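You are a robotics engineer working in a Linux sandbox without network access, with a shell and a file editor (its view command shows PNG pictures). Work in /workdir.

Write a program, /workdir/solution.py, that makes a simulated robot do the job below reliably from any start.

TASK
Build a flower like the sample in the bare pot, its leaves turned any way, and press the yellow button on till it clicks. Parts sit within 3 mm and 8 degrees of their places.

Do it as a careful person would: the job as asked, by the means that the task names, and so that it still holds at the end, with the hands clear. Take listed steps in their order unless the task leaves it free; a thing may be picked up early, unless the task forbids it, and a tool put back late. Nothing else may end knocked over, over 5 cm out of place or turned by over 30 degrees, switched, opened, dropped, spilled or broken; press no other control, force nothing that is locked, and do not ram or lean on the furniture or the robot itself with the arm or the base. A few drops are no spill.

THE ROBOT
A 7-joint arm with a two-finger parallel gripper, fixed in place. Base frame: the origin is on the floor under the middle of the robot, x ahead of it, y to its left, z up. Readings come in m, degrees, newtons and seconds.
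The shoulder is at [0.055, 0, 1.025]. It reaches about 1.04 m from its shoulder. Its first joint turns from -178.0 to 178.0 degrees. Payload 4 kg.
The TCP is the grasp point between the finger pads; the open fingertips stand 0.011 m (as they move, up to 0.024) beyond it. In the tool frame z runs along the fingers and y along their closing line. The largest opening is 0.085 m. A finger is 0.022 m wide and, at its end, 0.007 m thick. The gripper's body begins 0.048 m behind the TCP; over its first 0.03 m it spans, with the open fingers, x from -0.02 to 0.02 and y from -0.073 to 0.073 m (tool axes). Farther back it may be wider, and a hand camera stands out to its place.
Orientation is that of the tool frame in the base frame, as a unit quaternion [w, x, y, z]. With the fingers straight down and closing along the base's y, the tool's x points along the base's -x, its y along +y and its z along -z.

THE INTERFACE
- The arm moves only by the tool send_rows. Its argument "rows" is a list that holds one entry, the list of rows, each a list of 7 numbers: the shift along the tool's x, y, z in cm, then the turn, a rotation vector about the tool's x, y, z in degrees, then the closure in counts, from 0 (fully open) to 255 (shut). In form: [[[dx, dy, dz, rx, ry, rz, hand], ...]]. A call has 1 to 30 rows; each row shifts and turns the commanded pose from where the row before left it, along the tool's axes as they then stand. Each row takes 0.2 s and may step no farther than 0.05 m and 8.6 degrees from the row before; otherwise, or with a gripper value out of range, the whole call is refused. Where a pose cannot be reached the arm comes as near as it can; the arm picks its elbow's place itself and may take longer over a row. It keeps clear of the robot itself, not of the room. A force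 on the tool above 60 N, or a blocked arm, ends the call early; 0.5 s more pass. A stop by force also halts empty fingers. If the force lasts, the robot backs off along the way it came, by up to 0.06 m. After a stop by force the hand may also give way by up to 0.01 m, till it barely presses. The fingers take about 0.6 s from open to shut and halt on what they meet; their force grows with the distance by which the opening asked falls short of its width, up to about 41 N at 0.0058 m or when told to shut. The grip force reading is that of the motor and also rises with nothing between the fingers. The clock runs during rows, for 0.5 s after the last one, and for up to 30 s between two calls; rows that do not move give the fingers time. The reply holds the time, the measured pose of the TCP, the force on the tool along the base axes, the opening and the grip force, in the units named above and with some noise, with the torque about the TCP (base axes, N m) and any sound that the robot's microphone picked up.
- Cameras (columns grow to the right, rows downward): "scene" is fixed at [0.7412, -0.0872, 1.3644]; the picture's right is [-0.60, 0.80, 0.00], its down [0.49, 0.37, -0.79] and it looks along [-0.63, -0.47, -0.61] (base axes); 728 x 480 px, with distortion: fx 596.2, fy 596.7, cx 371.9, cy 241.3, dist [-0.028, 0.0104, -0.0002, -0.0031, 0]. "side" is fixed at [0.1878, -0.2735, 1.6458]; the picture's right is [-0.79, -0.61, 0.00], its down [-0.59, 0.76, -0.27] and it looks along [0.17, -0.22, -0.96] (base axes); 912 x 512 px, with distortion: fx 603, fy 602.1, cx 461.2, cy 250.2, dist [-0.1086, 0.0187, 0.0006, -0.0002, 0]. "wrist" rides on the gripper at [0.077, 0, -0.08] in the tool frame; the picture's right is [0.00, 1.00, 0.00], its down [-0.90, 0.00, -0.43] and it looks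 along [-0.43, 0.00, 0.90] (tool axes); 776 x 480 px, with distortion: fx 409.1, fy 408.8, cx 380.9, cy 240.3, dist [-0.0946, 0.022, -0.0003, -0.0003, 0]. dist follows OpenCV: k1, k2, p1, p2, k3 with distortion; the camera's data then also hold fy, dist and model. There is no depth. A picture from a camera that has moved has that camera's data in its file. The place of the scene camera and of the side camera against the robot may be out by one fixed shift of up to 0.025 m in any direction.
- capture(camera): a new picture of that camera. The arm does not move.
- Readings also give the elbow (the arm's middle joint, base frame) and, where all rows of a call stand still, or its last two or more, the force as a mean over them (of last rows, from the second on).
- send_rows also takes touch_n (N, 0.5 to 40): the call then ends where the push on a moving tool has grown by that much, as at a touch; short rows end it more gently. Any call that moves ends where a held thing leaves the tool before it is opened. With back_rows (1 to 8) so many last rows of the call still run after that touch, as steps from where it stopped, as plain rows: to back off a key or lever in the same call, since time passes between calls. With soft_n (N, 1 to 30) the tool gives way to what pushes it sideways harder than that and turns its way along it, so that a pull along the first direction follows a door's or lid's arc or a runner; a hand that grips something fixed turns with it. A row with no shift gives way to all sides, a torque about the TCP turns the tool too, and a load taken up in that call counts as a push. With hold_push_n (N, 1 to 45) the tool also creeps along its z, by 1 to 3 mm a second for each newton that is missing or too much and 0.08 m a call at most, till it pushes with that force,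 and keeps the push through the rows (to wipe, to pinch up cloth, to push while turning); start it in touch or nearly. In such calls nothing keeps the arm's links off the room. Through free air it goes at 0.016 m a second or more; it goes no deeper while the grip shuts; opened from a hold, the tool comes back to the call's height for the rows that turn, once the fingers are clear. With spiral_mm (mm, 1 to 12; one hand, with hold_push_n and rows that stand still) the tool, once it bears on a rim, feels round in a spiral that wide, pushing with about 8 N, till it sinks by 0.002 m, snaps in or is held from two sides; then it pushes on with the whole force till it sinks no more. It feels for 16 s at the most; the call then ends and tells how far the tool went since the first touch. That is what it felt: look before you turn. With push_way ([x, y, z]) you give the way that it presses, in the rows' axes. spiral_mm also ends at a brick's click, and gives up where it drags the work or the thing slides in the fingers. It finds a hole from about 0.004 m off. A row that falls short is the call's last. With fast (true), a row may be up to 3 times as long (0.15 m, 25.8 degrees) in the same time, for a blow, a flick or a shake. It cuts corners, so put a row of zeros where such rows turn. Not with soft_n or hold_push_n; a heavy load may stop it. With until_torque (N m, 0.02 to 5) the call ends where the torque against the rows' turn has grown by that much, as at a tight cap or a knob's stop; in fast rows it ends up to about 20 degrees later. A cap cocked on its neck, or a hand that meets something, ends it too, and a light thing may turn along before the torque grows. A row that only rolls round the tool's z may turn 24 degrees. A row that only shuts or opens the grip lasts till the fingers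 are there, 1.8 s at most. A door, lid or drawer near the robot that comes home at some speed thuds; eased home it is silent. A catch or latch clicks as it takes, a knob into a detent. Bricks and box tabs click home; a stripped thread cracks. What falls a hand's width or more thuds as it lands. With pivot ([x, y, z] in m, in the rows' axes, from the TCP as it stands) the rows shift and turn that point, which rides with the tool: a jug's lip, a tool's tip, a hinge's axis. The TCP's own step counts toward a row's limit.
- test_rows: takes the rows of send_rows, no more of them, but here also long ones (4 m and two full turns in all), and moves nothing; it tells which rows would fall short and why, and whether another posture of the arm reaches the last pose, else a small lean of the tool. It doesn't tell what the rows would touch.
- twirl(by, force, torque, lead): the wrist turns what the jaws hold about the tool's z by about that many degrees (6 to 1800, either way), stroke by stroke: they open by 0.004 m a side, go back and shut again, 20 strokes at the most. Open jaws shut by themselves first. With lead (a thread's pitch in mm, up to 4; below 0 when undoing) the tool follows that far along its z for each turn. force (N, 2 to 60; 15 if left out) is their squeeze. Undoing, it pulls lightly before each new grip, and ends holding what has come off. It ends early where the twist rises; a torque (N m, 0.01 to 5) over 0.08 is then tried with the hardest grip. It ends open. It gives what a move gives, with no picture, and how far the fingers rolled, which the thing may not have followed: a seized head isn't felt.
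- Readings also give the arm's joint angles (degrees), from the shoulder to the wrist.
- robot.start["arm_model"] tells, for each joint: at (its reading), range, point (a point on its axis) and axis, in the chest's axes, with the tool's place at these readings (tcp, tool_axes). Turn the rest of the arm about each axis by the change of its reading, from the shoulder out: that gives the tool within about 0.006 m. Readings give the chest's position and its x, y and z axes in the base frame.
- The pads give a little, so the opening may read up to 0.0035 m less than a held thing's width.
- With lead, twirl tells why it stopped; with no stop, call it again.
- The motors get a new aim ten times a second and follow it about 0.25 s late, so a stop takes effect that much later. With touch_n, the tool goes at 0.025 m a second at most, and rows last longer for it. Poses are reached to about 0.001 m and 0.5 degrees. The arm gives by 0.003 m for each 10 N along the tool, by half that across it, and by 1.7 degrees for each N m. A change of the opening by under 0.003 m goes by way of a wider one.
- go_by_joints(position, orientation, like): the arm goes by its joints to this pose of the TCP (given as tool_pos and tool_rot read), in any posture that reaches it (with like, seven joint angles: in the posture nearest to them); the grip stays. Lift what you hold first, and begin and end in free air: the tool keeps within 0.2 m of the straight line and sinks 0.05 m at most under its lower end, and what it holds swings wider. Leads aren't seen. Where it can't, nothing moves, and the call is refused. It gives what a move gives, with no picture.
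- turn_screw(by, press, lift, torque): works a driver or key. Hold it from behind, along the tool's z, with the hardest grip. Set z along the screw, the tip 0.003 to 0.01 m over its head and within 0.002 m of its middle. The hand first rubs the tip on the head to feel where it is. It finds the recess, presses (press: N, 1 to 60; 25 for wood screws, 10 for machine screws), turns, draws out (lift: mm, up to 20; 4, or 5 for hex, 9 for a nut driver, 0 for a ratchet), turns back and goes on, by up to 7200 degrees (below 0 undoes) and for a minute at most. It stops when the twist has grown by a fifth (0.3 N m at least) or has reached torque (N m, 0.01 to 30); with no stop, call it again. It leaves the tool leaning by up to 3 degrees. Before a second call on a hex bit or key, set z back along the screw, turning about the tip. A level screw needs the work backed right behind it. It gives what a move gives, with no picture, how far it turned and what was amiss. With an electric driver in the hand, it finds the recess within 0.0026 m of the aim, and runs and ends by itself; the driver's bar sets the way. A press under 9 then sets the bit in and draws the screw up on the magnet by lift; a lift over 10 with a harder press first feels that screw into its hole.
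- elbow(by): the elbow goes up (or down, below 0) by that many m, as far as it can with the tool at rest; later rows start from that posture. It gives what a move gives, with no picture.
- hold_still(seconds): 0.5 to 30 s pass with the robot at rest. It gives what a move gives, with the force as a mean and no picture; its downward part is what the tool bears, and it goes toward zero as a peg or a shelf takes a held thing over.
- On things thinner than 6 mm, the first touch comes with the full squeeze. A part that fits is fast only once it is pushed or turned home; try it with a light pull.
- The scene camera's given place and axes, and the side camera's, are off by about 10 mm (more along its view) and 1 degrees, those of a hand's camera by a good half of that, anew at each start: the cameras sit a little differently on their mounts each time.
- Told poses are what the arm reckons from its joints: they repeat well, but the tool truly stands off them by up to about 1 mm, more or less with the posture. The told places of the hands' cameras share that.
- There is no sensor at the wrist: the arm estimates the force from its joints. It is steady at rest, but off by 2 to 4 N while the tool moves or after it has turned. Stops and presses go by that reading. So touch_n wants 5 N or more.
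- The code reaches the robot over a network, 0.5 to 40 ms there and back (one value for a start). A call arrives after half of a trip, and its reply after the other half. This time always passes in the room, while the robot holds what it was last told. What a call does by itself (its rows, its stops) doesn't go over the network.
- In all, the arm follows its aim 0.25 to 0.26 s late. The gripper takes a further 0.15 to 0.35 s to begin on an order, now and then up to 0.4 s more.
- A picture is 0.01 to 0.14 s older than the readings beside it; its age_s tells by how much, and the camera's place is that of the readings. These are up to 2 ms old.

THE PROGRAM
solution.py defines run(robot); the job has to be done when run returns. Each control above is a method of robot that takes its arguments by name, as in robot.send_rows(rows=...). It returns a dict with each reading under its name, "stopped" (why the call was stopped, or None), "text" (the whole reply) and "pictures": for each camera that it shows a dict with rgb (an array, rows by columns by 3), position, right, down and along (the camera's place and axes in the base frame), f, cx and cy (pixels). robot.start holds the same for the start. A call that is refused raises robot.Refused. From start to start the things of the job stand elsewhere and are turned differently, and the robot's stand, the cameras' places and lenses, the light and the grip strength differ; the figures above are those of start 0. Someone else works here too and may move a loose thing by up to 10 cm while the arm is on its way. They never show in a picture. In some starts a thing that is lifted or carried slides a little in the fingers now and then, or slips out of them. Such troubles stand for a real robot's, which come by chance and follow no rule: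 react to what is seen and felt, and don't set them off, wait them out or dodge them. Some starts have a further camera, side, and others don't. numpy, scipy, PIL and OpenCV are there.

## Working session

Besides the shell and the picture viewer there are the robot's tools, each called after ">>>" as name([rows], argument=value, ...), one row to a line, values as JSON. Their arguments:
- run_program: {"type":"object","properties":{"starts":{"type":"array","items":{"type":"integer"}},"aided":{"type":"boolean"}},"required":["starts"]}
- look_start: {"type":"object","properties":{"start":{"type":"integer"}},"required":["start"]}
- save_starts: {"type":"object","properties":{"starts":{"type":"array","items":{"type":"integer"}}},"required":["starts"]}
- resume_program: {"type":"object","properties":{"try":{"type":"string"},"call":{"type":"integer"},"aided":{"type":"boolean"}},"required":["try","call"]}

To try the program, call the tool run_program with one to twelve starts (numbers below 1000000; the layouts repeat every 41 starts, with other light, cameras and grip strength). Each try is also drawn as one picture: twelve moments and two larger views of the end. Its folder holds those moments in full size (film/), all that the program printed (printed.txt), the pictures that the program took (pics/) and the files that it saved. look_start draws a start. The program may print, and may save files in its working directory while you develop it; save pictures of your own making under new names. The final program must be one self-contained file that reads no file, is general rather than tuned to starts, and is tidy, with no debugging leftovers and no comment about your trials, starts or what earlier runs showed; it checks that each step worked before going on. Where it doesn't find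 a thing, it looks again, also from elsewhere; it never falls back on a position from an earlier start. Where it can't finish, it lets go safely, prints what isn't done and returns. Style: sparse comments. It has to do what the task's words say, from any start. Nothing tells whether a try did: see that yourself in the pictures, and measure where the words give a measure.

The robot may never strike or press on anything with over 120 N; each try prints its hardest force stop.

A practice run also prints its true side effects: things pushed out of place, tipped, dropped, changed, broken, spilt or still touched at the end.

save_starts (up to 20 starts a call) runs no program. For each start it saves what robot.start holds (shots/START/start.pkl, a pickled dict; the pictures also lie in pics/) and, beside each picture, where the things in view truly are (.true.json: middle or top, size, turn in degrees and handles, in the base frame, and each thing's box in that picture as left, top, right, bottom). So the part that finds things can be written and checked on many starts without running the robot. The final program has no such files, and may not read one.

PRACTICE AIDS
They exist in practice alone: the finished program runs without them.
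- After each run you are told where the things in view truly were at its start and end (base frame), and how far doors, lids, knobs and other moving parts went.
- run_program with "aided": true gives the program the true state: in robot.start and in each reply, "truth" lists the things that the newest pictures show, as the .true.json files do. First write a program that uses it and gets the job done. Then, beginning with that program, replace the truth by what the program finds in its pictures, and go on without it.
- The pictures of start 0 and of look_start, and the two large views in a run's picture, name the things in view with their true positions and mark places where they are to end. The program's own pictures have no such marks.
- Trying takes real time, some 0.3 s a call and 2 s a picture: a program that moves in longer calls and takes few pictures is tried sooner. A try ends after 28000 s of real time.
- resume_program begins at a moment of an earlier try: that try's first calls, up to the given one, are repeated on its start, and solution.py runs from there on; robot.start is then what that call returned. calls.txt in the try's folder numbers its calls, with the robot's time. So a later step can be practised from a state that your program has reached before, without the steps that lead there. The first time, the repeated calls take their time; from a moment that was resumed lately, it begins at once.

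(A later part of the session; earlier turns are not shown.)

View /workdir/runs/041_start5023/film.png

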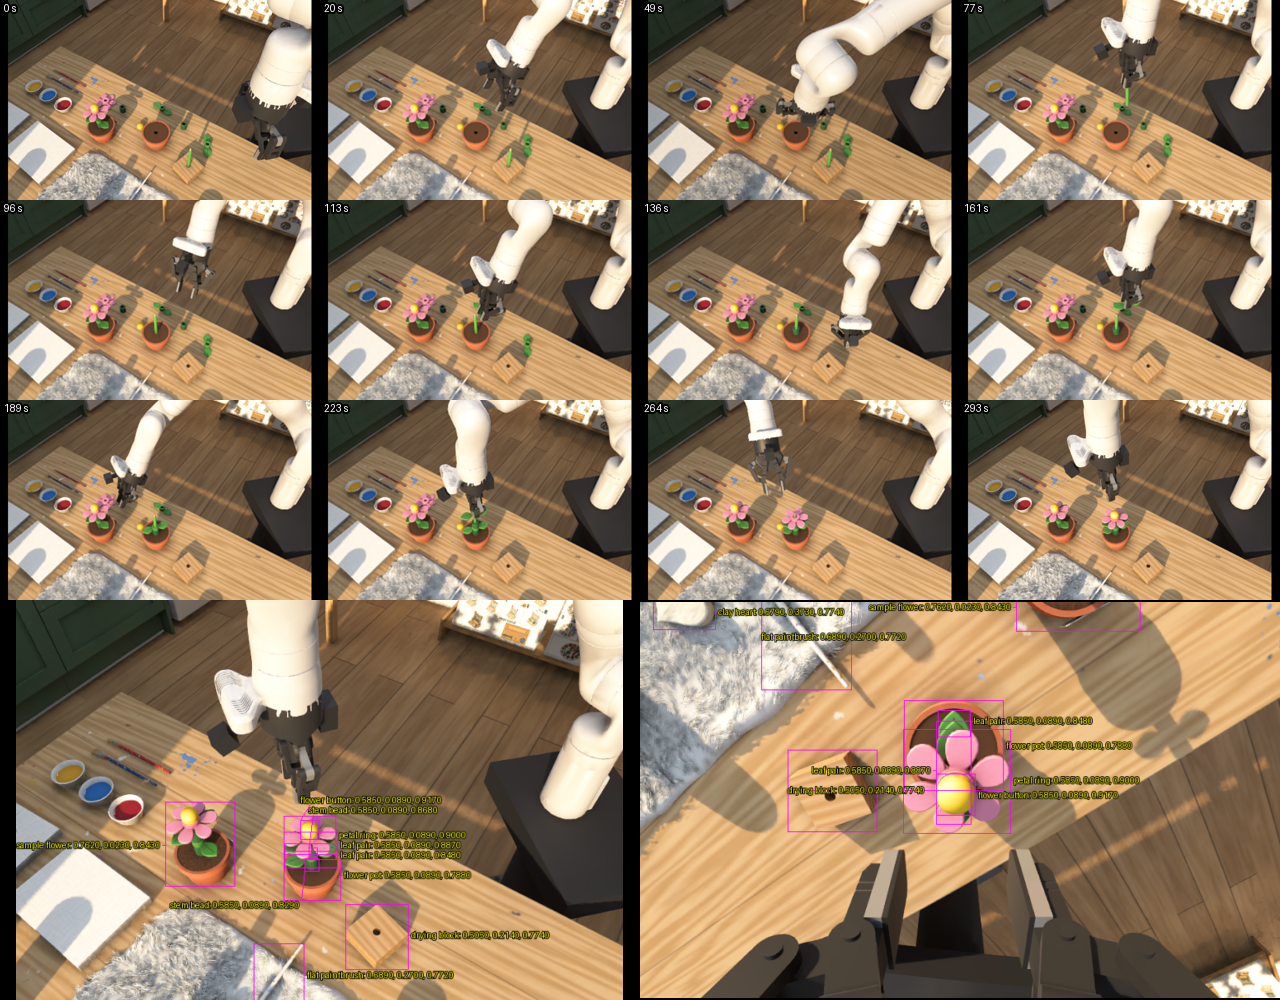

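```bash
cd /workdir; ls runs/041_start5023/pics/*wrist.png | sed 's/.*\///;s/_wrist.png//' | awk '$1>85 && $1<120' | tr '\n' ' '; python3 - <<'E'
import cv2, glob, numpy as np
d='runs/041_start5023/pics/'
ns=[f[-13:-10] for f in sorted(glob.glob(d+'*_wrist.png')) if 92<=int(f[-13:-10])<=111][:4]
ims=[]
for n in ns:
    im=cv2.imread(d+f'{n}_wrist.png'); cv2.putText(im,n,(10,30),0,1,(255,255,255),2); ims.append(cv2.resize(im,(582,360)))
while len(ims)<4: ims.append(ims[-1]*0)
cv2.imwrite('view/5023.png',np.vstack([np.hstack(ims[:2]),np.hstack(ims[2:])]))
E
```

```text
090 093 096 105 107 111 118 
```

View /workdir/view/5023.png

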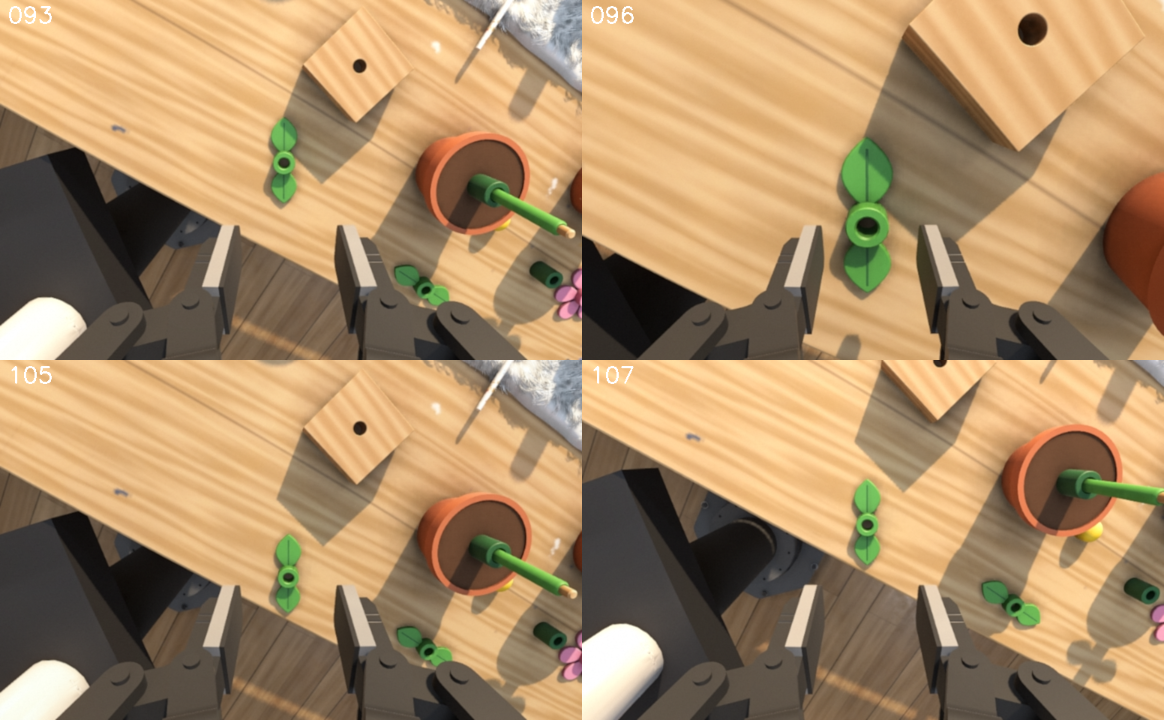

